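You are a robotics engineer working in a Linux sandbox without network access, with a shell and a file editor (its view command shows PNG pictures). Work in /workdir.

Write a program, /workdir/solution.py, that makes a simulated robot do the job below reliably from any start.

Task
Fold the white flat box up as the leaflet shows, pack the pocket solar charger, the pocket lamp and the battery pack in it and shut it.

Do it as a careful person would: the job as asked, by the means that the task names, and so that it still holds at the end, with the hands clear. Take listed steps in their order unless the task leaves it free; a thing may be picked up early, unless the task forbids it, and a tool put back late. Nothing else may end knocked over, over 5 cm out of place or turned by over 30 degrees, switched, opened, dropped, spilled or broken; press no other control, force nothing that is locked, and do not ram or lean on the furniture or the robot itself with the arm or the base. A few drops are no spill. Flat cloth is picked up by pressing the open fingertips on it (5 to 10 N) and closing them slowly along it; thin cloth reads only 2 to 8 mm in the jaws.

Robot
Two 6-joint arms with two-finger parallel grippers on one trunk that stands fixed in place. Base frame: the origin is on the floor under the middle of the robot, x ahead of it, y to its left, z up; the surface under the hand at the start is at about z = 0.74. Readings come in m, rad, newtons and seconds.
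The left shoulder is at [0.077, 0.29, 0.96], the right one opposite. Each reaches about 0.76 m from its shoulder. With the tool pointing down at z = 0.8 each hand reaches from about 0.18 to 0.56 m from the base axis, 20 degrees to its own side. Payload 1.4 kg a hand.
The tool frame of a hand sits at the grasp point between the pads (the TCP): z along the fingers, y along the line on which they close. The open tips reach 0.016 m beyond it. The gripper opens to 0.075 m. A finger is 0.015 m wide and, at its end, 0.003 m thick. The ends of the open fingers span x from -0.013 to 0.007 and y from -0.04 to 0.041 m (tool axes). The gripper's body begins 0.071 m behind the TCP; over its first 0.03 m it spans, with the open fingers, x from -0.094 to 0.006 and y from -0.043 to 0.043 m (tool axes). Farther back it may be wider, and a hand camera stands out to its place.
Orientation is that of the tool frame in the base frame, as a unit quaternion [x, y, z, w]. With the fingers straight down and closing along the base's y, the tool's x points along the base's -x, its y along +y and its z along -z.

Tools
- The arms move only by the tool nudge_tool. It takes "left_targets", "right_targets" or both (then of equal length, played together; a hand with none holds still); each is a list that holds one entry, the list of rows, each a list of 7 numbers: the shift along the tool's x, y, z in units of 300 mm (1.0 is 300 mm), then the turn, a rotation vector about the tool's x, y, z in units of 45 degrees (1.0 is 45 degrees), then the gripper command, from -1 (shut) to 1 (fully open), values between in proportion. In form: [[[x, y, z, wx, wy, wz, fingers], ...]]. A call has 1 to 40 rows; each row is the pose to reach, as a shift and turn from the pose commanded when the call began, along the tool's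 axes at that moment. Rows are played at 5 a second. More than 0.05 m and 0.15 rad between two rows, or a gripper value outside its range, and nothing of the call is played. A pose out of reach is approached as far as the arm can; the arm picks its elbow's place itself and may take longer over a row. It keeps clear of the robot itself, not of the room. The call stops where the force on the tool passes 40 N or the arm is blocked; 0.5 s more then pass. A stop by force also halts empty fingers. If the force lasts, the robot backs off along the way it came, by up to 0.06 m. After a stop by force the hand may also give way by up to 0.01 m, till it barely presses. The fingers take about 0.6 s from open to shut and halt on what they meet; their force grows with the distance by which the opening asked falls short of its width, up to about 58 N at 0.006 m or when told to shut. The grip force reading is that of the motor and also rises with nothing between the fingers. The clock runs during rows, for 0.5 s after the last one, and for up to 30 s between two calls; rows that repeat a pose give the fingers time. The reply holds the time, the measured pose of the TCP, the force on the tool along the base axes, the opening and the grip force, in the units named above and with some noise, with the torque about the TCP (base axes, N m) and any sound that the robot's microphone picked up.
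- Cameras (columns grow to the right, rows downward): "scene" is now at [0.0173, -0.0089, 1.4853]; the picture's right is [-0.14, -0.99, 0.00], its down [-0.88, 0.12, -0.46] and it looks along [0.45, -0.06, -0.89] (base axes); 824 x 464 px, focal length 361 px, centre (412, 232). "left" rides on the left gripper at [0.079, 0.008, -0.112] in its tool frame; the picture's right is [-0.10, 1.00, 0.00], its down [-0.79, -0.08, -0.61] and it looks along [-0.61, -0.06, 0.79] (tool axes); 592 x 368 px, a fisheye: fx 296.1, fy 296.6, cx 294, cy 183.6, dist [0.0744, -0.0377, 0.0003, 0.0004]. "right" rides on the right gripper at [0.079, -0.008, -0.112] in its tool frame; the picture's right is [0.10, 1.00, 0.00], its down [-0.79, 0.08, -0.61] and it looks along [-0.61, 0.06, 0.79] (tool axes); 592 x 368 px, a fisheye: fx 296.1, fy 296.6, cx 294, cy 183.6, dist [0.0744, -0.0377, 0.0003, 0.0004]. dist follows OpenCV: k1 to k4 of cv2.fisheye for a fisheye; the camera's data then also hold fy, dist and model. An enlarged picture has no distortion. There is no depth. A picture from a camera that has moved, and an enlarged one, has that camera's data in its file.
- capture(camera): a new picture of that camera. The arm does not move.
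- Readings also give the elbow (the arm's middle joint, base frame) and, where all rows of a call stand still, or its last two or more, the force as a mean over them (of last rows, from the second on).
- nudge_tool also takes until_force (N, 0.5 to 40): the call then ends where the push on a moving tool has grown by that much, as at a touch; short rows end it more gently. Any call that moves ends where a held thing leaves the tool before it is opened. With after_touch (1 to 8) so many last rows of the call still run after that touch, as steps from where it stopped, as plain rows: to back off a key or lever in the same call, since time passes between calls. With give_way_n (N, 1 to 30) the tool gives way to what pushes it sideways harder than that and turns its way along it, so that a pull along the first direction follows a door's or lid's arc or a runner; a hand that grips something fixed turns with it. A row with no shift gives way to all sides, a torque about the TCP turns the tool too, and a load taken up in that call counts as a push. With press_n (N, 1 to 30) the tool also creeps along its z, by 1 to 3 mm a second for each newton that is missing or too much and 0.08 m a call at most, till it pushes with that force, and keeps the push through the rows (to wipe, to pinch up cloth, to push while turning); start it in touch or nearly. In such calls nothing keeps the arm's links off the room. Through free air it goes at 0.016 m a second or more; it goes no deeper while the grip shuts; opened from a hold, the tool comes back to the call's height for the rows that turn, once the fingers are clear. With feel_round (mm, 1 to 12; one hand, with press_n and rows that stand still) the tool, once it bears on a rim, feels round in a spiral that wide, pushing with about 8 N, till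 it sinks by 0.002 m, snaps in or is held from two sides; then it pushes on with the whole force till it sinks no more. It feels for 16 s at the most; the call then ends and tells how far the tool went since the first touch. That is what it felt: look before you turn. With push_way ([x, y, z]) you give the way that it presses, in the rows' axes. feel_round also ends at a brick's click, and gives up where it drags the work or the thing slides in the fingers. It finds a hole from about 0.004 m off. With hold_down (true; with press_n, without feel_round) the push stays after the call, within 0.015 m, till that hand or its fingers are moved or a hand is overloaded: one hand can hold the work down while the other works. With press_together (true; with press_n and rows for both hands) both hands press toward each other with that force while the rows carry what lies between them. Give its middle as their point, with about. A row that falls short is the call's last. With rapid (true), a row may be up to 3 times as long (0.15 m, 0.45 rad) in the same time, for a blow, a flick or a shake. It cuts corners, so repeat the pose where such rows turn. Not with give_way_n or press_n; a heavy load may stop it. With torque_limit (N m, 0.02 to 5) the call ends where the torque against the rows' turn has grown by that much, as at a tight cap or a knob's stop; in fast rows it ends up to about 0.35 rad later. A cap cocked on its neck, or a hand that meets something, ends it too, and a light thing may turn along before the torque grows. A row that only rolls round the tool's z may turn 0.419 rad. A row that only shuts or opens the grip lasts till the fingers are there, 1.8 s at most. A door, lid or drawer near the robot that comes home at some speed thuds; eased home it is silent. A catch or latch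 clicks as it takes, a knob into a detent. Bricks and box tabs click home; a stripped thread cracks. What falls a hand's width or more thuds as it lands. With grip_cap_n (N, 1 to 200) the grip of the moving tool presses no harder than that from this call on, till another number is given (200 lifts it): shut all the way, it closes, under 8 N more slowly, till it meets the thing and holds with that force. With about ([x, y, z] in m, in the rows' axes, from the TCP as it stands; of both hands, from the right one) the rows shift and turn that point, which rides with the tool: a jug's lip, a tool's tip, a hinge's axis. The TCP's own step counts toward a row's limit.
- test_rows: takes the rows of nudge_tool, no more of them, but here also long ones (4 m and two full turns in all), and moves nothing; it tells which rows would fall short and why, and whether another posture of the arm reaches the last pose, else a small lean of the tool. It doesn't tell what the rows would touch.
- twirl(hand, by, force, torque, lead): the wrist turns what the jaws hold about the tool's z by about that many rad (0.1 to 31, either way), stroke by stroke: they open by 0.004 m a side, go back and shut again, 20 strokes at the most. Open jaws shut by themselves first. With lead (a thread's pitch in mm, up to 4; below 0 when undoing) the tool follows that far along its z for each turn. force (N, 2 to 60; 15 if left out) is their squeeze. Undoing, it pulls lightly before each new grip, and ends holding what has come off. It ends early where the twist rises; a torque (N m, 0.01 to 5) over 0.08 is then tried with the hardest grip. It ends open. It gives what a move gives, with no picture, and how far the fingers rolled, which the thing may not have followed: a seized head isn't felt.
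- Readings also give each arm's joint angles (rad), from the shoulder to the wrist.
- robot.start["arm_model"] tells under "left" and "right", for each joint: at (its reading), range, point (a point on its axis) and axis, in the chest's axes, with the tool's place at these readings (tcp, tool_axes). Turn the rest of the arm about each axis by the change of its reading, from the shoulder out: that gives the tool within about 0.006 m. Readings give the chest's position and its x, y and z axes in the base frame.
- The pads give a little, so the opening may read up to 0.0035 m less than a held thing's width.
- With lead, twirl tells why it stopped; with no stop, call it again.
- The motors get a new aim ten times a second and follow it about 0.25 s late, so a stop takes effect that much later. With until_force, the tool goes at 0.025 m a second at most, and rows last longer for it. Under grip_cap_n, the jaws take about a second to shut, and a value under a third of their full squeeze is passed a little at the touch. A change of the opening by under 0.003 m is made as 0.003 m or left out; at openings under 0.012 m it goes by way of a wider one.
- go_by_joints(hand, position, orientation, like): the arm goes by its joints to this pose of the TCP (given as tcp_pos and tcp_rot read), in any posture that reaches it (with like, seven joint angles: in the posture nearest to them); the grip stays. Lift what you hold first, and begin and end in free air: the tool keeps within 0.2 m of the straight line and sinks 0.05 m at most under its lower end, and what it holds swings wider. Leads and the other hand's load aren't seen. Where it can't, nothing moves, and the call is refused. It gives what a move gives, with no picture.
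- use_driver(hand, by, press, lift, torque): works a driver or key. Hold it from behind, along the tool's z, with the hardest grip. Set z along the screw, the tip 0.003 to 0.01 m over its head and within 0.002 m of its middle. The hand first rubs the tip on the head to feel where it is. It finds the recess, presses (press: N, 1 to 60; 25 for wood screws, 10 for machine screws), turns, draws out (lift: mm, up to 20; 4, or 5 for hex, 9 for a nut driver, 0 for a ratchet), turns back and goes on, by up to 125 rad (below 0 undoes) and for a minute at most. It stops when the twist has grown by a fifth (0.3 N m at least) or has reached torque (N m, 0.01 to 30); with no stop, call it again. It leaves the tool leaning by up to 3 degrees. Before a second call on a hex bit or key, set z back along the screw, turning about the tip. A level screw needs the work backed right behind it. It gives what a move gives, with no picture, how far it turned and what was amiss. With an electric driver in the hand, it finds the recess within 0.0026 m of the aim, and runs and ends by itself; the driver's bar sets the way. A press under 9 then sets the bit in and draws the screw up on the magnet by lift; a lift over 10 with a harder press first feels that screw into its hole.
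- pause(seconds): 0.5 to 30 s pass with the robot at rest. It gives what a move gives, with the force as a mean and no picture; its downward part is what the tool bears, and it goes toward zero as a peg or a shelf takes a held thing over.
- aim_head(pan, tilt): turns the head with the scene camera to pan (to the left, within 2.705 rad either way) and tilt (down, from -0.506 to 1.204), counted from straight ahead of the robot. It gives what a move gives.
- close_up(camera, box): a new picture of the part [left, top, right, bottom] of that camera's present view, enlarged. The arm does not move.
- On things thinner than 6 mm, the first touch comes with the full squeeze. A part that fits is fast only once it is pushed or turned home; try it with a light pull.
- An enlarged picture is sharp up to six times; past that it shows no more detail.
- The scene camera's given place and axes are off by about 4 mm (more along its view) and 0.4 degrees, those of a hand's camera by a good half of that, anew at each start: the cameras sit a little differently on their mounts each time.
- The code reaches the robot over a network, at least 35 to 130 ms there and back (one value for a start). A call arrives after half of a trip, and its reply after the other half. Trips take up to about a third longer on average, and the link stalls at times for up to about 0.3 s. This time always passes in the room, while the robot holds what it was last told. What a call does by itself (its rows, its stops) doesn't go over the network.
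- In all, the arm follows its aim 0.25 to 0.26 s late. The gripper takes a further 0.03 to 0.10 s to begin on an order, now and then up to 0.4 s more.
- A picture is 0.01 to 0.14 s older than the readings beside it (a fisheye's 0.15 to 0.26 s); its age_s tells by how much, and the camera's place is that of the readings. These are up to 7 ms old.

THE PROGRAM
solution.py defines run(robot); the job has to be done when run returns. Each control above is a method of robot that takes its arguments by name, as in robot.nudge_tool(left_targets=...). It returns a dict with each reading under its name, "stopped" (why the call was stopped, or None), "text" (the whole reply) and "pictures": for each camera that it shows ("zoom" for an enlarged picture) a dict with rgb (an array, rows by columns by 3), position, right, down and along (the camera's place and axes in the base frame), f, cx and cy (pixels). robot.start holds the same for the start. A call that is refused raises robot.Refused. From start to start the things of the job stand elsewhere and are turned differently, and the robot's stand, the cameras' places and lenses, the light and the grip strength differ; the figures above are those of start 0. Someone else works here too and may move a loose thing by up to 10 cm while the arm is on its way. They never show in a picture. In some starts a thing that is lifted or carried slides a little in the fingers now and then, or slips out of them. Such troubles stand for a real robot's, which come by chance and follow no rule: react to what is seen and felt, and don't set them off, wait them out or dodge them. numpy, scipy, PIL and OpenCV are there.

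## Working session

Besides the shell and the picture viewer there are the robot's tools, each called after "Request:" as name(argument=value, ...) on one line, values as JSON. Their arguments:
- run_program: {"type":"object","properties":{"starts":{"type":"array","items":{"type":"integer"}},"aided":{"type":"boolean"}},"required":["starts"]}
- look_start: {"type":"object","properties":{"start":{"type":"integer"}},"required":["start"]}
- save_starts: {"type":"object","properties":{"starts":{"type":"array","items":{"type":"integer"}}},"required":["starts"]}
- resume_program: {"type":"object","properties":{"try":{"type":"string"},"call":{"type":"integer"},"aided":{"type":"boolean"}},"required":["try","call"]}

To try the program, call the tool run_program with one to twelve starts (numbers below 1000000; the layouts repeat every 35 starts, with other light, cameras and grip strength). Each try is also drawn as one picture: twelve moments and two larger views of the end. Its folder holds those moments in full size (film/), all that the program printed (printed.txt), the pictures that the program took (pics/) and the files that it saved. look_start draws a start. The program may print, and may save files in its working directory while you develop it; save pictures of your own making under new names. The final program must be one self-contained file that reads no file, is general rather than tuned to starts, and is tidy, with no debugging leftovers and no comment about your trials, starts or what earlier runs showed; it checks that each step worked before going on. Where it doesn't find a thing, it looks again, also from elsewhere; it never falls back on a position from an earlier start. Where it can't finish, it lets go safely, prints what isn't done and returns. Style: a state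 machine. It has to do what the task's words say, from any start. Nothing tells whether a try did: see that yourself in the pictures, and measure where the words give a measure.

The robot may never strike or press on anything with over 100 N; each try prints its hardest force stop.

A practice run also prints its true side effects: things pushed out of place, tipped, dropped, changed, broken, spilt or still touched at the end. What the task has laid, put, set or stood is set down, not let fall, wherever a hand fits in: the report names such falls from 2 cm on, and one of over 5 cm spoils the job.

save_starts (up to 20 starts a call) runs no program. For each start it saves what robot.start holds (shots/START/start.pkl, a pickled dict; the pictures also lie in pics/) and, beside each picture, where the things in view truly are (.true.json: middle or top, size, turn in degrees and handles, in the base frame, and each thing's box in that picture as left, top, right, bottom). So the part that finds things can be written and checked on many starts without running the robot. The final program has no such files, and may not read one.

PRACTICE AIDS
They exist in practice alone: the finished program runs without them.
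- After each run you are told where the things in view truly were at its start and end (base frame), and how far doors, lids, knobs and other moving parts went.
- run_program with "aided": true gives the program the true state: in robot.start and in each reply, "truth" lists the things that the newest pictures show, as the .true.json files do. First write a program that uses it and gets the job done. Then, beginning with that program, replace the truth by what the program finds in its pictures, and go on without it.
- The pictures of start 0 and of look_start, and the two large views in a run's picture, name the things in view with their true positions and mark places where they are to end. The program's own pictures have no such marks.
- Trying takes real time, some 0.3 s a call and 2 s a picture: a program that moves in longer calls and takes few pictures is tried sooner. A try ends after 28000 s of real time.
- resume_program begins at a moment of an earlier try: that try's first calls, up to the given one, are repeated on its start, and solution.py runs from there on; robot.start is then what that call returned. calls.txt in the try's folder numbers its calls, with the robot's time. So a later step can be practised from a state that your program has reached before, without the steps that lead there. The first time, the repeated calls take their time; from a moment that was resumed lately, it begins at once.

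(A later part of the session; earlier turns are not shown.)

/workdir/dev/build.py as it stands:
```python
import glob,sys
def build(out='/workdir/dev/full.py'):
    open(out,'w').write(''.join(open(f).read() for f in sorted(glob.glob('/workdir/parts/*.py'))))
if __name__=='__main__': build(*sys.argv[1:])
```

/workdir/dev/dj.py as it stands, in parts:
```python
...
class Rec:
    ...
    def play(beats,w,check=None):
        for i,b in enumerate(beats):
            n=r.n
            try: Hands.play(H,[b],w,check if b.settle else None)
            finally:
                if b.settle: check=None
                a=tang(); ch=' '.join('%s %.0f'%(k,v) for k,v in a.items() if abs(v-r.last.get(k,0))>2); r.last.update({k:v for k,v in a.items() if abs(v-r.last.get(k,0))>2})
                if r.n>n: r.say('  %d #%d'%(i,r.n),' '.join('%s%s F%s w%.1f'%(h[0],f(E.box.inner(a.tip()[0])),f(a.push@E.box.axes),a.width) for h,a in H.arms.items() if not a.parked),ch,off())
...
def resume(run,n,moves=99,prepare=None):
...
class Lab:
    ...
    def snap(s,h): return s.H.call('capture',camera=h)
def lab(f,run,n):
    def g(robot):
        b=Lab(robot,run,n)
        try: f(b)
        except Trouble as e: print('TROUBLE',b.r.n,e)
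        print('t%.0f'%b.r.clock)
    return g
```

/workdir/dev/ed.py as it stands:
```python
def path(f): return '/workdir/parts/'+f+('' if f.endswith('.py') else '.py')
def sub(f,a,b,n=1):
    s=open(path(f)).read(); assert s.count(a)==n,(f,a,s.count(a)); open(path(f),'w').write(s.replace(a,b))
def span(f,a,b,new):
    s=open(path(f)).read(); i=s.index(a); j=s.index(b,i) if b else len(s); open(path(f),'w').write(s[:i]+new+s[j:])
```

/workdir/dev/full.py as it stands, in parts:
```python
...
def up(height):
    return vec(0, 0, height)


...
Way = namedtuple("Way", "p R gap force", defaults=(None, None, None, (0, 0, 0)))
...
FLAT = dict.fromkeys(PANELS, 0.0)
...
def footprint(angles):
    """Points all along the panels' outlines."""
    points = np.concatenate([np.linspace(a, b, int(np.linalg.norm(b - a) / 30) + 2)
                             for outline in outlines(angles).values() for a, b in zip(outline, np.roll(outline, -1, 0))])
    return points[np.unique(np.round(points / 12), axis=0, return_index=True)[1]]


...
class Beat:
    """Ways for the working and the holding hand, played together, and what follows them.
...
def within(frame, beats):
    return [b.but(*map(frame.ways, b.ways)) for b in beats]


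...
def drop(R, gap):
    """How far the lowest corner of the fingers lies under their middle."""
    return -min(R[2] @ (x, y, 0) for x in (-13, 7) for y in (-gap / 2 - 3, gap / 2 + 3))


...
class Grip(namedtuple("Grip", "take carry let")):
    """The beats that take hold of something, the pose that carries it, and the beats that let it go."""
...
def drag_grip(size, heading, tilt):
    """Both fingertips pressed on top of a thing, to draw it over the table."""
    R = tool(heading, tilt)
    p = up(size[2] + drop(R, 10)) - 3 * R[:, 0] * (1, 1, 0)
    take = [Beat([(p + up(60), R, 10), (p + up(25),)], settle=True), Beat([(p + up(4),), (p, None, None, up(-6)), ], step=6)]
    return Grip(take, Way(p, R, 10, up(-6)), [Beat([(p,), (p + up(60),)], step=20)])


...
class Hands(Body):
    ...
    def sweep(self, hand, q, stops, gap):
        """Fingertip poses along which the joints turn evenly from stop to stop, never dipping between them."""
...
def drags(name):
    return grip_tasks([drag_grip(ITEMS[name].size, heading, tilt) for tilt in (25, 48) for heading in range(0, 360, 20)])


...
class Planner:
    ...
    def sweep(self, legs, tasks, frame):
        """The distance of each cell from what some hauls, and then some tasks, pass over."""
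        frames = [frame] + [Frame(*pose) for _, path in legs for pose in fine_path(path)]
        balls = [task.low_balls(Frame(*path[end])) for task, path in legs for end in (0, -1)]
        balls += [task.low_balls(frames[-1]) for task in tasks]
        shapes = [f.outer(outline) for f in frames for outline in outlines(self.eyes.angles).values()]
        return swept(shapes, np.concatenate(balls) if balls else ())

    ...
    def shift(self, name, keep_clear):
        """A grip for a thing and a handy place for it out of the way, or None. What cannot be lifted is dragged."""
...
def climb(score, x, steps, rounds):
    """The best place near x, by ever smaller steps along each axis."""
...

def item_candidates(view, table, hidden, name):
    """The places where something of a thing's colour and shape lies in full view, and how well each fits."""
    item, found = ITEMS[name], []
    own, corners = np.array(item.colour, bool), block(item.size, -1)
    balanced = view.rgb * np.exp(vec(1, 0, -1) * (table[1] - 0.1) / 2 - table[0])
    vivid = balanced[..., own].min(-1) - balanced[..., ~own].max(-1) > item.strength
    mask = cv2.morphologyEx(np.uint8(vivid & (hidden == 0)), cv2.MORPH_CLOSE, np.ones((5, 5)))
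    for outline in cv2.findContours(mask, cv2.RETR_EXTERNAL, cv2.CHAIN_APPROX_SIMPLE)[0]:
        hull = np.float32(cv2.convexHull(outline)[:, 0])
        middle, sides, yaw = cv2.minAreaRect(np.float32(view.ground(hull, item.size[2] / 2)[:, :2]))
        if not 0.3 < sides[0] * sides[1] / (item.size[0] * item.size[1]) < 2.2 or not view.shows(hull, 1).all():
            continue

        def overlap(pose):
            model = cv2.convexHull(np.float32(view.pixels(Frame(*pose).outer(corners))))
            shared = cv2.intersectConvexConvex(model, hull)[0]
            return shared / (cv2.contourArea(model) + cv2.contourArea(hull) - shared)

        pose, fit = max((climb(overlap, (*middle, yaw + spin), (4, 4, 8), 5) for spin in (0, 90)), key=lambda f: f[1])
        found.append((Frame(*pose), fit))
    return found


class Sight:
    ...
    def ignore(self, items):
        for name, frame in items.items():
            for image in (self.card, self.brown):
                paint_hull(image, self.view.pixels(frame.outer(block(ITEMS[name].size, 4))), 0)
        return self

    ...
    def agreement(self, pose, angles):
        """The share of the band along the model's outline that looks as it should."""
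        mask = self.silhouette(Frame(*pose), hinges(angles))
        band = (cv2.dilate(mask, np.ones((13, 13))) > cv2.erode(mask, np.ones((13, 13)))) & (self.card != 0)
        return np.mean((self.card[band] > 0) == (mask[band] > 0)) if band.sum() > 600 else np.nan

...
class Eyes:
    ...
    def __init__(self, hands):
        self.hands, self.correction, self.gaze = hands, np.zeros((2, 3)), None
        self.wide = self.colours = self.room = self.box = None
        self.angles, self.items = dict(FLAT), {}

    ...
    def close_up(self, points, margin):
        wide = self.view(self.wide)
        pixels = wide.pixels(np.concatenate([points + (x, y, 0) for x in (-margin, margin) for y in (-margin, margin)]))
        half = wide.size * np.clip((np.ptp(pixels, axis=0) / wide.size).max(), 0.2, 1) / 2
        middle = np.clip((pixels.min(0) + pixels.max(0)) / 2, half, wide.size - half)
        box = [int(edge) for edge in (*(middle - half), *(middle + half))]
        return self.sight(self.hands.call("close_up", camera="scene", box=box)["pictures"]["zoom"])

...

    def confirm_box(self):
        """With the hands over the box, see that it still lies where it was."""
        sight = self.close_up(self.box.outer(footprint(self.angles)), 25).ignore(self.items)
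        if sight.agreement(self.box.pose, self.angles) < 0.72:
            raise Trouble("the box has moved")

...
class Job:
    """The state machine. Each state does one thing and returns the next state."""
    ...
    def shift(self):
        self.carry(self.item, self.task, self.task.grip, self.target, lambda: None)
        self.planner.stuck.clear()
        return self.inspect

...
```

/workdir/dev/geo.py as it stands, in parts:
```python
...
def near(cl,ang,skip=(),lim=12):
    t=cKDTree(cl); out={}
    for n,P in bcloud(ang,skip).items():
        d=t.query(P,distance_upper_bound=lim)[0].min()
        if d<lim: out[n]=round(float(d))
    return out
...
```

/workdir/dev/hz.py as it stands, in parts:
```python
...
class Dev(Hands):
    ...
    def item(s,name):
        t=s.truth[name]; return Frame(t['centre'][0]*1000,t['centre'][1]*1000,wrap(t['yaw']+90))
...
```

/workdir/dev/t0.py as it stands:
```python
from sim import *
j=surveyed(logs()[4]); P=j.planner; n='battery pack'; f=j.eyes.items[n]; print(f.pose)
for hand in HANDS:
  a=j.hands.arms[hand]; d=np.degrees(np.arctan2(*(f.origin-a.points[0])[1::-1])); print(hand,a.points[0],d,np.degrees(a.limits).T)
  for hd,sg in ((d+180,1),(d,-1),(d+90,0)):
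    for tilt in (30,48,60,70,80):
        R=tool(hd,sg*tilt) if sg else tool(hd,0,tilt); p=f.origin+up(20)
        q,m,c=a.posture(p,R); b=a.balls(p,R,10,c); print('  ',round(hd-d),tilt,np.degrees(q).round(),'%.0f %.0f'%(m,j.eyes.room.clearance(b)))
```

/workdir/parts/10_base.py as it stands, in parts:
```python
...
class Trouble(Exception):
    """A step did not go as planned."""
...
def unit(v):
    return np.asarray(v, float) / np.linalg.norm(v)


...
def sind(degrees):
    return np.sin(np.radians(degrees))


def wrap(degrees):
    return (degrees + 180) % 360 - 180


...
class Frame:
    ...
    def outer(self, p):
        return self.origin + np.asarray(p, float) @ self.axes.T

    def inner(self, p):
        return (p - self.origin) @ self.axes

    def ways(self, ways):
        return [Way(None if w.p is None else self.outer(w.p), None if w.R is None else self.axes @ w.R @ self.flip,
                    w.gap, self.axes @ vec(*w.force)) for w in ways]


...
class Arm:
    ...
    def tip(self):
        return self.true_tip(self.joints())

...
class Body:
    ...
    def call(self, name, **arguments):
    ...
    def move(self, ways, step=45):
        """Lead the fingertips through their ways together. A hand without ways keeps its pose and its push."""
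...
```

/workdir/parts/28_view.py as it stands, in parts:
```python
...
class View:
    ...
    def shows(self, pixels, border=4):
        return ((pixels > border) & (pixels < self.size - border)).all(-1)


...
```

```bash
cd /workdir/dev; cat > /tmp/e3.py <<'EOF'
from ed import *
sub('30_plan','for tilt in (25, 48) for heading in range(0, 360, 20)])','for tilt in (25, 42, 54)\n                       for heading in range(0, 360, 20)])')
sub('25_play','''    p = up(size[2] + drop(R, 10)) - 3 * R[:, 0] * (1, 1, 0)
    take = [Beat([(p + up(60), R, 10), (p + up(25),)], settle=True), Beat([(p + up(4),), (p, None, None, up(-6)), ], step=6)]
    return Grip(take, Way(p, R, 10, up(-6)), [Beat([(p,), (p + up(60),)], step=20)])''','''    p = up(size[2] + drop(R, 10))
    take = [Beat([(p + up(55), R, 10), (p + up(25),)], settle=True), Beat([(p + up(4),), (p, R, 10, up(-6))], step=6)]
    return Grip(take, Way(p, R, 10, up(-6)), [Beat([(p,), (p + up(55),)], step=20)])''')
EOF
cp /tmp/e3.py t0.py; python3 t0.py; cd ..; python3 dev/build.py; cd dev; OMP_NUM_THREADS=1 timeout 570 python3 sim.py 4 9 | cut -c1-330
```

```text
4 ok 769s cpu30 Dr:b(560,-60) Hr(434,-273,-171) ls7 Hr(434,-233,149) rs6 Sr:b(560,-580) Hr(394,-213,-51) re5 Sr:l(360,-500) Hr(494,-53,69) le7 li7 lw12 f18 Sr:s(400,-440) Hr(414,-113,-71) rw7 sc20 l20 bp20 l9
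9 ok 740s cpu23 Sr:l(560,-560) Dl:b(540,40) Sr:s(460,-560) Hr(478,-168,158) rs10 ls9 Hr(438,-148,138) le10 Sr:b(560,-420) Hr(418,12,-62) re14 li7 rw12 f20 Hr(398,-48,58) lw13 sc20 l20 bp20 l17
```

```bash
cd /workdir; cat > solution.py <<'EOF'
import sys; sys.path.insert(0,'/workdir/dev')
from dj import *
Job.MOST_TROUBLES=6
EOF
python3 -c "import solution"
```

```text
(no output)
```

Request:
run_program(starts=[144], aided=true)

```text
start 144: the program ran to its end; ended at 217 s after 139 calls; force stops 0; side effects: none; picture: runs/126_start144/film.png
truly, at the start (base frame, m): white flat box middle [0.452, -0.299, 0.741], turned 149.0 degrees; pocket solar charger middle [0.345, 0.033, 0.748], turned -172.0 degrees; white flat box inside top [0.451, -0.301, 0.743], turned 149.0 degrees; pocket lamp middle [0.5, -0.009, 0.749], turned -72.0 degrees; battery pack middle [0.69, -0.032, 0.749], turned 150.0 degrees; white flat box right side middle [0.35, -0.239, 0.741], turned to 0.0 degrees (shut 90.0, open 0.0); white flat box right back ear middle [0.31, -0.306, 0.741], turned to 0.0 degrees (shut 90.0, open 0.0); white flat box right front ear middle [0.391, -0.168, 0.741], turned to -0.0 degrees (shut 90.0, open 0.0); white flat box right lid wing middle [0.28, -0.378, 0.741], turned to 0.0 degrees (shut 90.0, open 0.0); white flat box back wall middle [0.412, -0.368, 0.741], turned to -0.0 degrees (shut 90.0, open 0.0); white flat box front wall middle [0.493, -0.231, 0.741], turned to -0.0 degrees (shut 90.0, open 0.0); white flat box lid middle [0.374, -0.431, 0.741], turned to -0.0 degrees (shut 90.0, open 0.0); white flat box wall top middle [0.506, -0.209, 0.741], turned to -0.0 degrees (shut 90.0, open 0.0); white flat box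 inner wall middle [0.519, -0.187, 0.741], turned to -0.0 degrees (shut 90.0, open 0.0); white flat box lid flap middle [0.338, -0.491, 0.741], turned to 0.0 degrees (shut 90.0, open 0.0); white flat box left side middle [0.555, -0.36, 0.741], turned to 0.0 degrees (shut 90.0, open 0.0)
truly, at the end (base frame, m): white flat box middle [0.452, -0.299, 0.741], turned 149.0 degrees; pocket solar charger middle [0.345, 0.033, 0.748], turned -172.0 degrees; white flat box inside top [0.451, -0.301, 0.743], turned 149.0 degrees; pocket lamp middle [0.5, -0.009, 0.749], turned -72.0 degrees; battery pack middle [0.69, -0.032, 0.749], turned 150.0 degrees; white flat box lid flap middle [0.338, -0.491, 0.741], turned to 0.0 degrees (shut 90.0, open 0.0); white flat box right lid wing middle [0.28, -0.378, 0.741], turned to 0.0 degrees (shut 90.0, open 0.0); white flat box lid middle [0.374, -0.431, 0.741], turned to -0.0 degrees (shut 90.0, open 0.0); white flat box right back ear middle [0.31, -0.306, 0.741], turned to 0.0 degrees (shut 90.0, open 0.0); white flat box back wall middle [0.412, -0.368, 0.741], turned to -0.0 degrees (shut 90.0, open 0.0); white flat box left lid wing middle [0.466, -0.489, 0.741], turned to 0.0 degrees (shut 90.0, open 0.0); white flat box right side middle [0.35, -0.239, 0.741], turned to 0.0 degrees (shut 90.0, open 0.0); white flat box left back ear middle [0.514, -0.428, 0.741], turned to 0.0 degrees (shut 90.0, open 0.0); white flat box left side middle [0.555, -0.36, 0.741], turned to 0.0 degrees (shut 90.0, open 0.0); white flat box right front ear middle [0.391, -0.168, 0.741], turned to -0.0 degrees (shut 90.0, open 0.0); white flat box front wall middle [0.493, -0.231, 0.741], turned to -0.0 degrees (shut 90.0, open 0.0)
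truly, parts that move: white flat box right side turns from 90 (shut) to 0 (open) degrees: 0 at the start, 0 to 0 on the way, 0 at the end; white flat box right back ear turns from 90 (shut) to 0 (open) degrees: 0 at the start, 0 to 0 on the way, 0 at the end; white flat box right front ear turns from 90 (shut) to 0 (open) degrees: -0 at the start, -0 to -0 on the way, -0 at the end; white flat box right lid wing turns from 90 (shut) to 0 (open) degrees: 0 at the start, 0 to 0 on the way, 0 at the end; white flat box back wall turns from 90 (shut) to 0 (open) degrees: -0 at the start, -0 to -0 on the way, -0 at the end; white flat box front wall turns from 90 (shut) to 0 (open) degrees: -0 at the start, -0 to -0 on the way, -0 at the end; white flat box lid turns from 90 (shut) to 0 (open) degrees: -0 at the start, -0 to -0 on the way, -0 at the end; white flat box wall top turns from 90 (shut) to 0 (open) degrees: -0 at the start, -0 to -0 on the way, -0 at the end
Dr:b(580,-80) #76 While in 'shift': the battery pack has moved.
Dr:b(580,-80) #86 While in 'shift': the battery pack has moved.
Dr:b(580,-80) #96 While in 'shift': the battery pack has moved.
Dr:b(580,-80) #106 While in 'shift': the battery pack has moved.
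Dr:b(580,-80) #116 While in 'shift': the battery pack has moved.
Dr:b(580,-80) #126 While in 'shift': the battery pack has moved.
Dr:b(580,-80) #136 While in 'shift': the battery pack has moved.
Not done: fold up the right side; fold up the left side; turn in the right ears; turn in the left ears; roll the front wall over and lock it; bend up the right wing; bend up the left wing; bend up the flap; pack the solar charger; pack the lamp; pack the battery pack; shut the lid.
t216
```

```bash
cd /workdir; head -30 runs/126_start144/trace.txt | cut -c1-200; ls runs/126_start144/pics | grep right | tail -8; sed -n '/^class Calibration/,$p' parts/28_view.py
```

```text
  agree #4 0.89
  agree #4 0.81
  agree #4 0.62
  agree #40 0.94
  seen #41 [ 445.  -303.5 -121.2]  
cal [(9, array([ 0.3,  0.7,  0.4, -2.5, -0.2, -0.4]), array([-9.5,  0.1, -2.2]), '0.80')]
  agree #70 0.94
  seen #71 [ 445.  -303.5 -121.2]  
cal [(9, array([ 0.3,  0.7,  0.4, -2.5, -0.2, -0.4]), array([-9.5,  0.1, -2.2]), '0.80'), (9, array([-0.4,  0.6,  0.6,  1.3, -0.3, -0.5]), array([ 2. ,  0. , -3.4]), '0.80')]
== Dr:b(580,-80) #71 t102 [ 445.  -303.5 -121.2] 
  0 #75 r(-351 69 49) F(-3 2 -1) w10.3  
TROUBLE #76 the battery pack has moved
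== recover #76
  agree #80 0.94
  seen #81 [ 445.  -303.5 -121.2]  
== Dr:b(580,-80) #81 t118 [ 445.  -303.5 -121.2] 
  0 #85 r(-351 69 50) F(0 -1 1) w10.3  
TROUBLE #86 the battery pack has moved
== recover #86
  agree #90 0.94
  seen #91 [ 445.  -303.5 -121.2]  
== Dr:b(580,-80) #91 t134 [ 445.  -303.5 -121.2] 
  0 #95 r(-350 69 49) F(-2 0 0) w10.1  
TROUBLE #96 the battery pack has moved
== recover #96
  agree #100 0.94
  seen #101 [ 445.  -303.5 -121.2]  
== Dr:b(580,-80) #101 t150 [ 445.  -303.5 -121.2] 
  0 #105 r(-350 69 49) F(1 0 0) w9.0  
TROUBLE #106 the battery pack has moved
126_right.json
126_right.png
138_right.json
138_right.png
149_right.json
149_right.png
161_right.json
161_right.png
class Calibration:
    """Learns the errors of one arm's readings from its camera's pictures of the flat blank."""

    DOUBT = np.r_[np.radians((1, 1.5, 1.5, 3, 3, 3)), 12, 12, 8, np.radians((1, 1, 1)), 2, 2, 2.5, np.radians((.3, .3, .3))]
    SCATTER = np.r_[0.7, 0.7, 0.7, np.radians((0.2, 0.2, 0.2))]
    OWN_FINGERS = vec((9, -7, 2), (9, 7, 2), (9, 48, -85), (9, -48, -85), (-15, -7, 2), (-15, 7, 2), (-60, 30, -45), (-60, -30, -45))

    def __init__(self, arm, picture):
        view = View(picture)
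        self.arm, self.sightings, self.tables = arm, [], []
        self.lens = view.at(arm.read_R.T @ (view.place - arm.read_p) - TIP, arm.read_R.T @ view.axes)
        corners = self.lens.pixels(self.OWN_FINGERS)
        corners = np.r_[corners, corners * (1, 0) + (0, view.size[1])]
        self.hidden = paint_hull(np.zeros(view.rgb.shape[:2], np.uint8), corners, 1)

    def camera(self, q, errors):
        p, R = self.arm.true_tip(q, errors)
        return p + R @ (self.lens.place + errors[12:15]), R @ turn(errors[15:]) @ self.lens.axes

    def miss(self, q, errors, place, axes):
        p, R = self.camera(q, errors)
        return np.r_[p - place, turn_of(R @ axes.T)]

    def forget(self):
        self.sightings, self.tables = [], []
        self.adopt(np.zeros(18))

    def adopt(self, errors):
        self.arm.errors = errors
        self.arm.aim = Way(*self.arm.true_tip(self.arm.q), *self.arm.aim[2:])

    def poses(self, box, room, other, count=9):
        """Poses that show much of the blank and together tell the most about the errors, nearest first."""
        draw, arm = np.random.default_rng(0).uniform, self.arm
        p = box.origin + draw((-250, -330, 80), (200, 330, 170), (12000, 3))
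        R = Rotation.from_euler("XZY", draw((-45, 0, -15), (45, 360, 45), p.shape), True).as_matrix() @ rx(180)
        q, joints, corners = arm.posture(p, R)
        balls = arm.balls(p, R, 0, corners)
        good = np.flatnonzero((joints > 6) & (room.clearance(balls) > 35) & (balls[..., 2].min(1) > 60))
        good = good[apart(balls[good], other) > 50]
        rim = (box.outer(RIM[::8]) - p[good, None]) @ R[good]
        pixels = self.lens.pixels(rim)
        seen = self.lens.shows(pixels, 15) & (sample(self.hidden, pixels) == 0)
        good = good[np.argsort(-(seen * np.minimum(1, 330 / np.linalg.norm(rim - self.lens.place, axis=-1)) ** 2).sum(1))[:120]]
        slopes = {i: np.array([self.miss(q[i], e, *self.camera(q[i], np.zeros(18))) for e in np.diag(self.DOUBT / 100)])
                  * 100 / self.SCATTER for i in good}
        known, chosen = np.eye(18), []
        while slopes and len(chosen) < count:
            chosen.append(max(slopes, key=lambda i: np.linalg.slogdet(known + slopes[i] @ slopes[i].T)[1]))
            slope = slopes.pop(chosen[-1])
            known += slope @ slope.T
        here = arm.q
        while chosen:
            i = min(chosen, key=lambda i: abs(q[i] - here).max())
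            here = q[i]
            chosen.remove(i)
            yield Way(p[i], R[i], 0)

    def view(self, picture):
        """The picture from where the camera truly was, and the joints' readings at that time."""
        view = View(picture)
        R = view.axes @ self.lens.axes.T
        q = self.arm.inverse(view.place - R @ (self.lens.place + TIP), R, self.arm.read_q)[0]
        return view.at(*self.camera(q, self.arm.errors)), q

    def add(self, picture, box):
        view, q = self.view(picture)
        turns = itertools.product((0, -0.07, 0.07), (0, -0.07, 0.07)) if len(self.sightings) < 3 else [(0, 0)]
        fits = [align(view, box, self.hidden, (30, 0.15), (30, 22, 15, 10, 6, 4, 2.5, 2),
                      np.r_[0, 0, 0, view.axes[:, :2] @ start]) for start in turns]
        by, weight, share = max(fits, key=lambda fit: fit[2])
        if share > 0.45:
            view, spread = view.moved(by), np.linalg.inv(weight) + np.diag(self.SCATTER ** 2)
            self.sightings.append((q, view.place, view.axes, np.linalg.inv(np.linalg.cholesky(spread))))
            self.adopt(optimize.least_squares(self.misses, self.arm.errors / self.DOUBT, loss="soft_l1").x * self.DOUBT)
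            self.tables.append(colours(view, box)[0])

    def misses(self, scaled):
        return np.concatenate([scaled] + [whiten @ self.miss(q, scaled * self.DOUBT, place, axes)
                                          for q, place, axes, whiten in self.sightings])
```

View /workdir/runs/126_start144/pics/161_right.png

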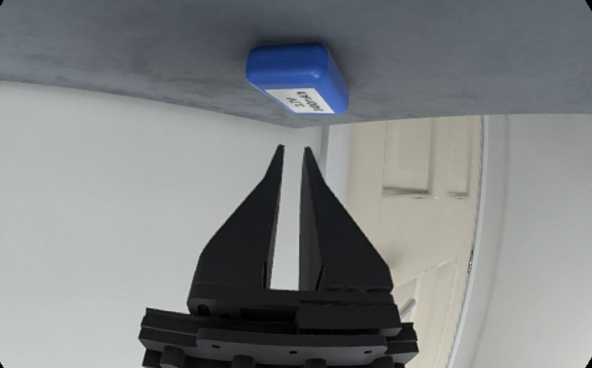

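```bash
cd /workdir/dev; cat > t0.py <<'EOF'
from ed import *
sub('40_see','''def item_candidates(view, table, hidden, name):
    """The places where something of a thing's colour and shape lies in full view, and how well each fits."""''',
'''def item_candidates(view, table, hidden, name, near=None):
    """The places where something of a thing's colour and shape lies in full view, and how well each fits."""''')
sub('40_see','''        if not 0.3 < sides[0] * sides[1] / (item.size[0] * item.size[1]) < 2.2 or not view.shows(hull, 1).all():
            continue
''','''        size = sides[0] * sides[1] / (item.size[0] * item.size[1])
        if size < 0.3 or (size > 2.2 and not near) or not view.shows(hull, 1).all():
            continue
''')
sub('40_see','''        pose, fit = max((climb(overlap, (*middle, yaw + spin), (4, 4, 8), 5) for spin in (0, 90)), key=lambda f: f[1])
''','''        starts = [near.pose] if near else [(*middle, yaw), (*middle, yaw + 90)]
        pose, fit = max((climb(overlap, start, (4, 4, 8), 5) for start in starts), key=lambda f: f[1])
''')
span('40_see','    def confirm_box(self):',None,'''    def doubt(self, name, frame):
        """Break off over a thing that seems moved, unless a good look has already shown that this is just where it is."""
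        before, self.doubted[name] = self.doubted.get(name), frame
        if not before or abs(wrap(before.pose[2] - frame.pose[2]) % 180 - 90) < 86 or np.linalg.norm(before.origin - frame.origin) > 4:
            raise Trouble("the %s seems to have been moved" % name)

    def confirm_box(self):
        """With the hands over the box, see that it still lies where it was."""
        sight = self.close_up(self.box.outer(footprint(self.angles)), 25).ignore(self.items)
        if sight.agreement(self.box.pose, self.angles) < 0.72:
            self.doubt("box", self.box)

    def confirm_item(self, name, calibration):
        """With a hand over a thing, see through that hand's camera just where it lies."""
        hand, frame = calibration.arm.name, self.items[name]
        view, _ = calibration.view(self.hands.call("capture", camera=hand)["pictures"][hand])
        seen, fit = max(item_candidates(view, np.median(calibration.tables, 0), 0, name, frame),
                        key=lambda found: found[1], default=(frame, 0))
        if fit < 0.6 or np.linalg.norm(seen.origin - frame.origin) > 16 or (fit > 0.85 and abs(seen.pose[2] - frame.pose[2]) > 15):
            self.doubt(name, frame)
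            return frame
        return seen if fit > 0.85 else frame
''')
sub('40_see','self.angles, self.items = dict(FLAT), {}','self.angles, self.items, self.doubted = dict(FLAT), {}, {}')
sub('40_see','''        if not before or abs(wrap(before.pose[2] - frame.pose[2]) % 180 - 90) < 86 or np.linalg.norm(before.origin - frame.origin) > 4:''',
'''        if not before or np.linalg.norm(before.origin - frame.origin) > 4 or abs(sind(before.pose[2] - frame.pose[2])) > 0.07:''')
EOF
python3 t0.py; cd ..; python3 dev/build.py; sed -n '/^class View/,/^def sample/p' parts/28_view.py | head -50; grep -n "^class Frame" -A22 parts/10_base.py; cat runs/126_start144/pics/161_right.json | head -c 600
```

```text
class View:
    """A picture and its camera."""

    def __init__(self, picture):
        self.rgb = picture["rgb"]
        self.place = np.array(picture["position"]) * 1000 - TABLE
        u, _, v = np.linalg.svd(np.c_[picture["right"], picture["down"], picture["along"]])
        self.axes = u @ v
        self.focal = vec(picture["f"], picture.get("fy", picture["f"]))
        self.centre = vec(picture["cx"], picture["cy"]) - 0.5
        self.fisheye = picture["dist"] if picture.get("model") == "fisheye" else None
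        self.size = vec(*self.rgb.shape[1::-1])

    def at(self, place, axes):
        view = copy.copy(self)
        view.place, view.axes = place, axes
        return view

    def moved(self, by):
        return self.at(self.place + by[:3], turn(by[3:]) @ self.axes)

    def pixels(self, points):
        d = (points - self.place) @ self.axes
        if self.fisheye is None:
            return self.centre + self.focal * d[..., :2] / np.maximum(d[..., 2:], 1)
        r = np.linalg.norm(d[..., :2], axis=-1, keepdims=True)
        angle = np.minimum(np.arctan2(r, d[..., 2:]), 1.45)
        return self.centre + self.focal * d[..., :2] * self.bend(angle) / (r + 1e-9)

    def bend(self, angle):
        return angle * np.polyval([*self.fisheye[::-1], 1], angle ** 2)

    def ground(self, pixels, height=0):
        """The places at a height over the table that the pixels show."""
        rays = (pixels - self.centre) / self.focal
        if self.fisheye is not None:
            bent, angles = np.linalg.norm(rays, axis=-1, keepdims=True) + 1e-9, np.linspace(0, 1.4, 50)
            rays = rays / bent * np.tan(np.interp(bent, self.bend(angles), angles))
        rays = np.insert(rays, 2, 1, -1) @ self.axes.T
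        return self.place - rays * (self.place[2] - height) / np.minimum(rays[..., 2:], -0.05)

    def shade(self, points):
        """Where the points seem to lie on the table top."""
        return self.place + (points - self.place) * self.place[2] / (self.place[2] - points[..., 2:])

    def shows(self, pixels, border=4):
        return ((pixels > border) & (pixels < self.size - border)).all(-1)


def sample(image, pixels):
92:class Frame:
93-    """A place on the table with a heading. With side = 1 its y axis is mirrored."""
94-
95-    def __init__(self, x, y, yaw, side=-1):
96-        self.pose = vec(x, y, yaw)
97-        self.origin = vec(x, y, 0)
98-        self.flip = MIRROR if side > 0 else np.eye(3)
99-        self.axes = rz(yaw) @ self.flip
100-
101-    def outer(self, p):
102-        return self.origin + np.asarray(p, float) @ self.axes.T
103-
104-    def inner(self, p):
105-        return (p - self.origin) @ self.axes
106-
107-    def ways(self, ways):
108-        return [Way(None if w.p is None else self.outer(w.p), None if w.R is None else self.axes @ w.R @ self.flip,
109-                    w.gap, self.axes @ vec(*w.force)) for w in ways]
110-
111-
112-def spins(poses):
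113-    """The rotation matrices of many poses (x, y, yaw)."""
114-    return Rotation.from_rotvec(np.radians(poses[:, 2:]) * up(1)).as_matrix()
{"position": [0.5724, -0.1288, 0.8035], "right": [-0.6557, 0.7508, -0.0803], "down": [-0.0963, 0.0223, 0.9951], "along": [0.7489, 0.6602, 0.0577], "f": 296.1, "cx": 294.0, "cy": 183.6, "fy": 296.6, "dist": [0.0744, -0.0377, 0.0003, 0.0004], "model": "fisheye", "age_s": 0.181}
```

```bash
cd /workdir; cat > solution.py <<'EOF'
import sys; sys.path.insert(0,'/workdir/dev')
from dj import *
Job.MOST_TROUBLES=5
run=resume('126_start144',71)
EOF
python3 -c "import solution"
```

```text
(no output)
```

Request:
resume_program(try="126_start144", call=71, aided=true)

```text
start 144: the program ran to its end; ended at 1262 s after 778 calls; force stops 8, the hardest at 40 N; side effects: none; picture: runs/127_start144/film.png
truly, at the start (base frame, m): white flat box middle [0.452, -0.299, 0.741], turned 149.0 degrees; pocket solar charger middle [0.345, 0.033, 0.748], turned -172.0 degrees; white flat box inside top [0.451, -0.301, 0.743], turned 149.0 degrees; pocket lamp middle [0.5, -0.009, 0.749], turned -72.0 degrees; battery pack middle [0.69, -0.032, 0.749], turned 150.0 degrees; white flat box right side middle [0.35, -0.239, 0.741], turned to 0.0 degrees (shut 90.0, open 0.0); white flat box right back ear middle [0.31, -0.306, 0.741], turned to 0.0 degrees (shut 90.0, open 0.0); white flat box right front ear middle [0.391, -0.168, 0.741], turned to -0.0 degrees (shut 90.0, open 0.0); white flat box right lid wing middle [0.28, -0.378, 0.741], turned to 0.0 degrees (shut 90.0, open 0.0); white flat box back wall middle [0.412, -0.368, 0.741], turned to -0.0 degrees (shut 90.0, open 0.0); white flat box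 front wall middle [0.493, -0.231, 0.741], turned to -0.0 degrees (shut 90.0, open 0.0); white flat box lid middle [0.374, -0.431, 0.741], turned to -0.0 degrees (shut 90.0, open 0.0); white flat box wall top middle [0.506, -0.209, 0.741], turned to -0.0 degrees (shut 90.0, open 0.0); white flat box inner wall middle [0.519, -0.187, 0.741], turned to -0.0 degrees (shut 90.0, open 0.0); white flat box lid flap middle [0.338, -0.491, 0.741], turned to 0.0 degrees (shut 90.0, open 0.0); white flat box left side middle [0.555, -0.36, 0.741], turned to 0.0 degrees (shut 90.0, open 0.0)
truly, at the end (base frame, m): white flat box middle [0.452, -0.299, 0.741], turned 149.0 degrees; pocket solar charger middle [0.345, 0.033, 0.748], turned -172.0 degrees; white flat box inside top [0.451, -0.301, 0.743], turned 149.0 degrees; pocket lamp middle [0.5, -0.009, 0.749], turned -72.0 degrees; battery pack middle [0.69, -0.032, 0.749], turned 150.0 degrees; white flat box lid flap middle [0.338, -0.491, 0.741], turned to 0.0 degrees (shut 90.0, open 0.0); white flat box right lid wing middle [0.28, -0.378, 0.741], turned to 0.0 degrees (shut 90.0, open 0.0); white flat box lid middle [0.374, -0.431, 0.741], turned to -0.0 degrees (shut 90.0, open 0.0); white flat box right back ear middle [0.31, -0.306, 0.741], turned to 0.0 degrees (shut 90.0, open 0.0); white flat box back wall middle [0.412, -0.368, 0.741], turned to -0.0 degrees (shut 90.0, open 0.0); white flat box left lid wing middle [0.466, -0.489, 0.741], turned to 0.0 degrees (shut 90.0, open 0.0); white flat box right side middle [0.35, -0.239, 0.741], turned to 0.0 degrees (shut 90.0, open 0.0); white flat box left back ear middle [0.514, -0.428, 0.741], turned to 0.0 degrees (shut 90.0, open 0.0); white flat box left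 side middle [0.555, -0.36, 0.741], turned to 0.0 degrees (shut 90.0, open 0.0); white flat box right front ear middle [0.391, -0.168, 0.741], turned to -0.0 degrees (shut 90.0, open 0.0); white flat box front wall middle [0.493, -0.231, 0.741], turned to -0.0 degrees (shut 90.0, open 0.0)
truly, parts that move: white flat box right side turns from 90 (shut) to 0 (open) degrees: 0 at the start, 0 to 0 on the way, 0 at the end; white flat box right back ear turns from 90 (shut) to 0 (open) degrees: 0 at the start, 0 to 0 on the way, 0 at the end; white flat box right front ear turns from 90 (shut) to 0 (open) degrees: -0 at the start, -0 to -0 on the way, -0 at the end; white flat box right lid wing turns from 90 (shut) to 0 (open) degrees: 0 at the start, 0 to 0 on the way, 0 at the end; white flat box back wall turns from 90 (shut) to 0 (open) degrees: -0 at the start, -0 to -0 on the way, -0 at the end; white flat box front wall turns from 90 (shut) to 0 (open) degrees: -0 at the start, -0 to -0 on the way, -0 at the end; white flat box lid turns from 90 (shut) to 0 (open) degrees: -0 at the start, -0 to -0 on the way, -0 at the end; white flat box wall top turns from 90 (shut) to 0 (open) degrees: -0 at the start, -0 to -0 on the way, -0 at the end
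Dr:b(580,-80) Dr:b(560,-60) Dr:b(580,-80) Dr:b(560,-60) Dr:b(560,-60) Dr:b(560,-60) Dr:b(560,-60) Dr:b(560,-60) Dr:b(560,-60) Dr:b(560,-60) Dr:b(560,-60) Dr:b(580,-80) Dr:b(560,-60) Dr:b(560,-60) Dr:b(560,-60) Dr:b(560,-60) Dr:b(560,-60) Dr:b(580,-80) Dr:b(560,-60) Dr:b(580,-80) Dr:b(580,-80) Dr:b(560,-60) Dr:b(560,-60) Dr:b(560,-60) Dr:b(560,-60) Dr:b(560,-60) Dr:b(560,-60) Dr:b(580,-80) Dr:b(560,-60) Dr:b(560,-60) Dr:b(560,-60) Dr:b(580,-80) Dr:b(580,-80) Dr:b(560,-60) Dr:b(580,-80) Dr:b(560,-60) Dr:b(560,-60) Dr:b(560,-60) Dr:b(560,-60) Dr:b(560,-60) Dr:b(580,-80) Dr:b(560,-60) Dr:b(560,-60) Dr:b(580,-80) Dr:b(560,-60) Dr:b(560,-60) Dr:b(560,-60) Dr:b(580,-80) Dr:b(560,-60) Dr:b(560,-60) Dr:b(580,-80) Dr:b(560,-60) Dr:b(560,-60) Dr:b(580,-80) Dr:b(560,-60) Not done: fold up the right side; fold up the left side; turn in the right ears; turn in the left ears; roll the front wall over and lock it; bend up the right wing; bend up the left wing; bend up the flap; pack the solar charger; pack the lamp; pack the battery pack; shut the lid.
t1261
```

```bash
cd /workdir; head -40 runs/127_start144/trace.txt | cut -c1-200; grep -c STOP runs/127_start144/trace.txt; grep STOP runs/127_start144/trace.txt | head -3; sed -n '76,82p' runs/127_start144/calls.txt | cut -c1-300
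```

```text
== Dr:b(580,-80) #71 t102 [ 445.  -303.5 -121.2] 
  0 #75 r(-350 69 49) F(-3 1 -1) w10.3  
  confirm battery pack [9.2 2.5 3.5]
  0 #77 r(-356 77 51) F(-4 3 -0) w10.3  
  1 #78 r(-351 79 22) F(3 -2 -5) w10.3  
  0 #80 r(-260 2 79) F(-1 1 0) w10.3  
  agree #82 0.94
  seen #85 [ 445.  -303.5 -121.2]  
== Dr:b(560,-60) #85 t122 [ 445.  -303.5 -121.2] 
  0 #89 r(-347 69 44) F(4 -3 1) w10.3  
  confirm battery pack [0. 0. 0.]
  0 #91 r(-347 68 43) F(1 -1 1) w10.3  
  1 #92 r(-345 65 21) F(-2 1 -5) w10.3  
  0 #94 r(-264 -26 79) F(-0 1 2) w10.3  
  agree #96 0.94
  seen #99 [ 445.  -303.5 -121.2]  
== Dr:b(580,-80) #99 t142 [ 445.  -303.5 -121.2] 
  0 #103 r(-349 69 49) F(0 2 -0) w10.3  
  confirm battery pack [6.  2.8 3. ]
  0 #105 r(-354 73 48) F(-2 1 -1) w10.3  
  1 #106 r(-349 77 21) F(1 -1 -6) w10.3  
  0 #108 r(-260 2 77) F(2 -0 2) w10.3  
  agree #110 0.94
  seen #113 [ 445.  -303.5 -121.2]  
== Dr:b(560,-60) #113 t163 [ 445.  -303.5 -121.2] 
  0 #117 r(-349 69 50) F(1 1 -0) w9.2  
  confirm battery pack [7.2 0.  1. ]
  0 #119 r(-351 78 50) F(-3 2 -0) w9.2  
  1 #120 r(-349 77 22) F(2 -1 -5) w9.2  
  0 #122 r(-265 -25 77) F(-1 -0 2) w9.2  
  agree #124 0.94
  seen #127 [ 445.  -303.5 -121.2]  
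== Dr:b(560,-60) #127 t184 [ 445.  -303.5 -121.2] 
  0 #131 r(-349 69 48) F(-3 1 -0) w10.3  
  confirm battery pack [11.8  3.   0. ]
  0 #133 r(-359 77 55) F(-4 2 -0) w10.3  
  1 #134 r(-357 76 21) F(-2 2 -7) w10.3  
  0 #136 r(-268 -28 79) F(-0 -1 1) w10.3  
  agree #138 0.94
  seen #141 [ 445.  -303.5 -121.2]  
8
   STOP 163 stopped in row 7 (right hand): the force on the tool passed its limit at 40 N (the reading
   STOP 206 stopped in row 7 (right hand): the force on the tool passed its limit at 40 N (the reading
   STOP 375 stopped in row 7 (right hand): the force on the tool passed its limit at 40 N (the reading
76 109.7 s capture
77 110.5 s nudge_tool
78 112.2 s nudge_tool
79 115.2 s nudge_tool
80 116.8 s nudge_tool
81 121.8 s nudge_tool
82 121.8 s close_up
```

```bash
cd /workdir; sed -n '/^class Arm/,/def rows/p' parts/10_base.py | sed -n '1,95p'; cat > dev/ld.py <<'EOF'
from dj import *
def f(b):
    H,E=b.H,b.E; n='battery pack'; fr=E.items[n]; a=H.arms['right']
    task,target=b.j.planner.shift(n,b.j.planner.sweep([],[],E.box)); g=task.grip
    H.play(within(fr,g.take[:1]),'right'); c=fr.ways([g.carry])[0]
    def rep(t):
        r=H.call('pause',seconds=0.5); T=b.r.truth[n]
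        print(t,fr.inner(a.tip()[0]),'push',a.push,'ft',np.array(r['right_ft_force']),np.array(T['centre'])*1000,T['yaw'])
    for z in (12,6,0,-6,-12,-18,-24):
        H.move({'right':[Way(c.p+up(z),c.R,10)]},6); rep(z)
        if z in(0,-12,-24): b.snap('right')
    d=unit(target.origin-fr.origin)
    for k in (10,25,50):
        H.move({'right':[Way(c.p+up(-24)+k*d)]},8); rep('d%d'%k)
    b.snap('right'); H.move({'right':[Way(c.p+up(50)+50*d)]},20); rep('up'); b.r.r.aim_head(pan=2.5,tilt=0)
run=lab(f,'126_start144',71)
EOF
cat > solution.py <<'EOF'
import sys; sys.path.insert(0,'/workdir/dev')
from ld import run
EOF
python3 -c "import solution"
```

```text
class Arm:
    """One arm: its kinematics, the errors of its readings, what it was last told and what it last read."""

    JOINTS = [0, 1, 3, 4, 5, 6]
    STIFFNESS = vec(80, 80, 80, 10, 10, 10) * 1000
    FRICTION = vec(3.5, 5, 3, 3.5, 4, 3.5) / 1000

    def __init__(self, name, start):
        model = start["arm_model"][name]
        chest = np.array(start["chest position"]) * 1000 - TABLE
        self.name, self.side = name, 1 if name == "left" else -1
        self.home = np.array(model["at"])[self.JOINTS]
        self.points = np.array(model["point"])[self.JOINTS] * 1000 + chest
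        self.axes = np.array([unit(a) for a in np.array(model["axis"])[self.JOINTS]])
        self.limits = np.array(model["range"])[self.JOINTS]
        self.tcp = np.array(model["tcp"]) * 1000 + chest
        u, _, v = np.linalg.svd(np.array(model["tool_axes"]).T)
        self.tool = u @ v
        self.errors = np.zeros(18)
        self.read(start)
        self.gap, self.parked = self.width, False
        self.told = (self.read_p, self.read_R)
        self.restart()

    def read(self, reply):
        self.read_p = np.array(reply[self.name + "_tcp_pos"]) * 1000 - TABLE
        self.read_R = Rotation.from_quat(reply[self.name + "_tcp_rot"]).as_matrix()
        self.read_q = np.array(reply[self.name + "_joint angles"])[self.JOINTS]
        self.push = -np.array(reply[self.name + "_ft_force"])
        self.width = reply[self.name + "_grip_width"] * 1000

    def restart(self):
        """Aim at where the hand is, without any push."""
        self.q = self.joints()
        self.heading = np.zeros(6)
        self.aim = Way(*self.true_tip(self.q), self.gap, np.zeros(3))

    def anchor(self):
        """Commands are relative and drift: in free air, take up what the readings differ from the plan."""
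        p, R = self.chain(self.q)[:2]
        self.told = (self.told[0] + 0.8 * (self.read_p - p), turn(0.8 * turn_of(self.read_R @ R.T)) @ self.told[1])

    def chain(self, q):
        R, t, points, axes = np.eye(3), np.zeros(3), [], []
        for point, axis, angle in zip(self.points, self.axes, q - self.home):
            points.append(R @ point + t)
            axes.append(R @ axis)
            step = turn(axis * angle)
            t, R = t + R @ (point - step @ point), R @ step
        return R @ self.tcp + t, R @ self.tool, np.array(points), np.array(axes)

    def inverse(self, p, R, q, offset=0):
        for _ in range(40):
            at, facing, points, axes = self.chain(q + offset)
            miss = np.r_[p - at, 200 * turn_of(R @ facing.T)]
            if np.linalg.norm(miss) < 0.02:
                break
            J = np.r_[np.cross(axes, at - points).T, 200 * axes.T]
            step = np.linalg.solve(J.T @ J + 10 * np.eye(6), J.T @ miss)
            q = np.clip(q + step * min(1, 0.4 / abs(step).max()), *self.limits.T)
        return q, np.linalg.norm(miss)

    def joints(self):
        return self.inverse(self.read_p, self.read_R, self.read_q)[0]

    def true_tip(self, q, errors=None):
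        """Errors: six joint offsets, shift and turn of the arm's foot, shift and turn of its camera."""
        e = self.errors if errors is None else errors
        p, R = self.chain(q + e[:6])[:2]
        mount, foot = turn(e[9:12]), self.points[0]
        return foot + e[6:9] + mount @ (p + R @ TIP - foot), mount @ R

    def tip(self):
        return self.true_tip(self.joints())

    def solve(self, p, R, q):
        e = self.errors
        mount, foot = turn(e[9:12]), self.points[0]
        return self.inverse(foot + mount.T @ (p - R @ TIP - e[6:9] - foot), mount.T @ R, q, e[:6])

    def plan(self, ways, step):
        """Commands that lead the fingertip through the ways, allowing for the joints' softness and friction."""
        commands, last, q, heading = [], self.aim, self.q, self.heading
        for way in ways:
            way = follow(last, way)
            spin = turn_of(last.R.T @ way.R)
            n = int(np.ceil(max(np.linalg.norm(way.p - last.p) / step, np.linalg.norm(spin) / 0.135,
                                np.linalg.norm(way.force - last.force) / 5, 1) - 1e-9))
            for share in np.arange(1, n + 1) / n:
                p, force = last.p + share * (way.p - last.p), last.force + share * (way.force - last.force)
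                before = q
                q, miss = self.solve(p, last.R @ turn(spin * share), q)
                if miss > (6 if share == 1 else 30):
                    raise Trouble("the %s hand cannot reach %s" % (self.name, p.round()))
                heading = np.clip(heading + (q - before) / self.FRICTION, -1, 1)
```

Request:
resume_program(try="126_start144", call=71, aided=true)

```text
start 144: the program ran to its end; ended at 135 s after 31 calls; force stops 0; side effects: none; picture: runs/128_start144/film.png
truly, at the start (base frame, m): white flat box middle [0.452, -0.299, 0.741], turned 149.0 degrees; pocket solar charger middle [0.345, 0.033, 0.748], turned -172.0 degrees; white flat box inside top [0.451, -0.301, 0.743], turned 149.0 degrees; pocket lamp middle [0.5, -0.009, 0.749], turned -72.0 degrees; battery pack middle [0.69, -0.032, 0.749], turned 150.0 degrees; white flat box right side middle [0.35, -0.239, 0.741], turned to 0.0 degrees (shut 90.0, open 0.0); white flat box right back ear middle [0.31, -0.306, 0.741], turned to 0.0 degrees (shut 90.0, open 0.0); white flat box right front ear middle [0.391, -0.168, 0.741], turned to -0.0 degrees (shut 90.0, open 0.0); white flat box right lid wing middle [0.28, -0.378, 0.741], turned to 0.0 degrees (shut 90.0, open 0.0); white flat box back wall middle [0.412, -0.368, 0.741], turned to -0.0 degrees (shut 90.0, open 0.0); white flat box front wall middle [0.493, -0.231, 0.741], turned to -0.0 degrees (shut 90.0, open 0.0); white flat box lid middle [0.374, -0.431, 0.741], turned to -0.0 degrees (shut 90.0, open 0.0); white flat box wall top middle [0.506, -0.209, 0.741], turned to -0.0 degrees (shut 90.0, open 0.0); white flat box inner wall middle [0.519, -0.187, 0.741], turned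 to -0.0 degrees (shut 90.0, open 0.0); white flat box lid flap middle [0.338, -0.491, 0.741], turned to 0.0 degrees (shut 90.0, open 0.0); white flat box left side middle [0.555, -0.36, 0.741], turned to 0.0 degrees (shut 90.0, open 0.0)
truly, at the end (base frame, m): white flat box middle [0.452, -0.299, 0.741], turned 149.0 degrees; pocket solar charger middle [0.345, 0.033, 0.748], turned -172.0 degrees; white flat box inside top [0.451, -0.301, 0.743], turned 149.0 degrees; pocket lamp middle [0.5, -0.009, 0.749], turned -72.0 degrees; battery pack middle [0.69, -0.032, 0.749], turned 150.0 degrees; white flat box inner wall middle [0.519, -0.187, 0.741], turned to -0.0 degrees (shut 90.0, open 0.0); white flat box wall top middle [0.506, -0.209, 0.741], turned to -0.0 degrees (shut 90.0, open 0.0); white flat box front wall middle [0.493, -0.231, 0.741], turned to -0.0 degrees (shut 90.0, open 0.0); white flat box left front ear middle [0.596, -0.29, 0.741], turned to -0.0 degrees (shut 90.0, open 0.0); white flat box right front ear middle [0.391, -0.168, 0.741], turned to -0.0 degrees (shut 90.0, open 0.0); white flat box left side middle [0.555, -0.36, 0.741], turned to 0.0 degrees (shut 90.0, open 0.0); white flat box right side middle [0.35, -0.239, 0.741], turned to 0.0 degrees (shut 90.0, open 0.0); white flat box back wall middle [0.412, -0.368, 0.741], turned to -0.0 degrees (shut 90.0, open 0.0); white flat box left back ear middle [0.514, -0.428, 0.741], turned to 0.0 degrees (shut 90.0, open 0.0); white flat box right back ear middle [0.31, -0.306, 0.741], turned to 0.0 degrees (shut 90.0, open 0.0)
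truly, parts that move: white flat box right side turns from 90 (shut) to 0 (open) degrees: 0 at the start, 0 to 0 on the way, 0 at the end; white flat box right back ear turns from 90 (shut) to 0 (open) degrees: 0 at the start, 0 to 0 on the way, 0 at the end; white flat box right front ear turns from 90 (shut) to 0 (open) degrees: -0 at the start, -0 to -0 on the way, -0 at the end; white flat box right lid wing turns from 90 (shut) to 0 (open) degrees: 0 at the start, 0 to 0 on the way, 0 at the end; white flat box back wall turns from 90 (shut) to 0 (open) degrees: -0 at the start, -0 to -0 on the way, -0 at the end; white flat box front wall turns from 90 (shut) to 0 (open) degrees: -0 at the start, -0 to -0 on the way, -0 at the end; white flat box lid turns from 90 (shut) to 0 (open) degrees: -0 at the start, -0 to -0 on the way, -0 at the end; white flat box wall top turns from 90 (shut) to 0 (open) degrees: -0 at the start, -0 to -0 on the way, -0 at the end
12 [ 1.2 -1.2 38.6] push [ 0.1 -0.1 -1. ] ft [-0.1  0.1  1. ] [690. -32. 749.] 150.0
6 [ 0.3 -0.7 30.4] push [ 0.6 -0.3  0.1] ft [-0.6  0.3 -0.1] [690. -32. 749.] 150.0
0 [ 1.  -1.1 26.6] push [ 1.2  0.2 -0.3] ft [-1.2 -0.2  0.3] [690. -32. 749.] 150.0
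-6 [ 2.  -1.7 24.1] push [ 0.5  1.1 -0.2] ft [-0.5 -1.1  0.2] [690. -32. 749.] 150.0
-12 [ 5.4 -3.6 23.7] push [ 0.9  0.4 -0.4] ft [-0.9 -0.4  0.4] [690. -32. 749.] 150.0
-18 [ 8.9 -6.4 23.8] push [ 1.1  0.6 -1.6] ft [-1.1 -0.6  1.6] [690. -32. 749.] 150.0
-24 [11.6 -8.5 23.4] push [ 2.   0.8 -2.1] ft [-2.  -0.8  2.1] [690. -32. 749.] 150.0
d10 [ 5.7 -3.8 24. ] push [-1.4 -0.5 -1.8] ft [1.4 0.5 1.8] [690. -32. 749.] 150.0
d25 [-6.4  4.5 23.9] push [-0.8 -0.4 -1.7] ft [0.8 0.4 1.7] [690. -32. 749.] 150.0
d50 [-31.5  22.5  16.8] push [ 0.2  0.4 -0.5] ft [-0.2 -0.4  0.5] [690. -32. 749.] 150.0
up [-41.3  29.7  72.5] push [0.1 0.4 1. ] ft [-0.1 -0.4 -1. ] [690. -32. 749.] 150.0
t132
```

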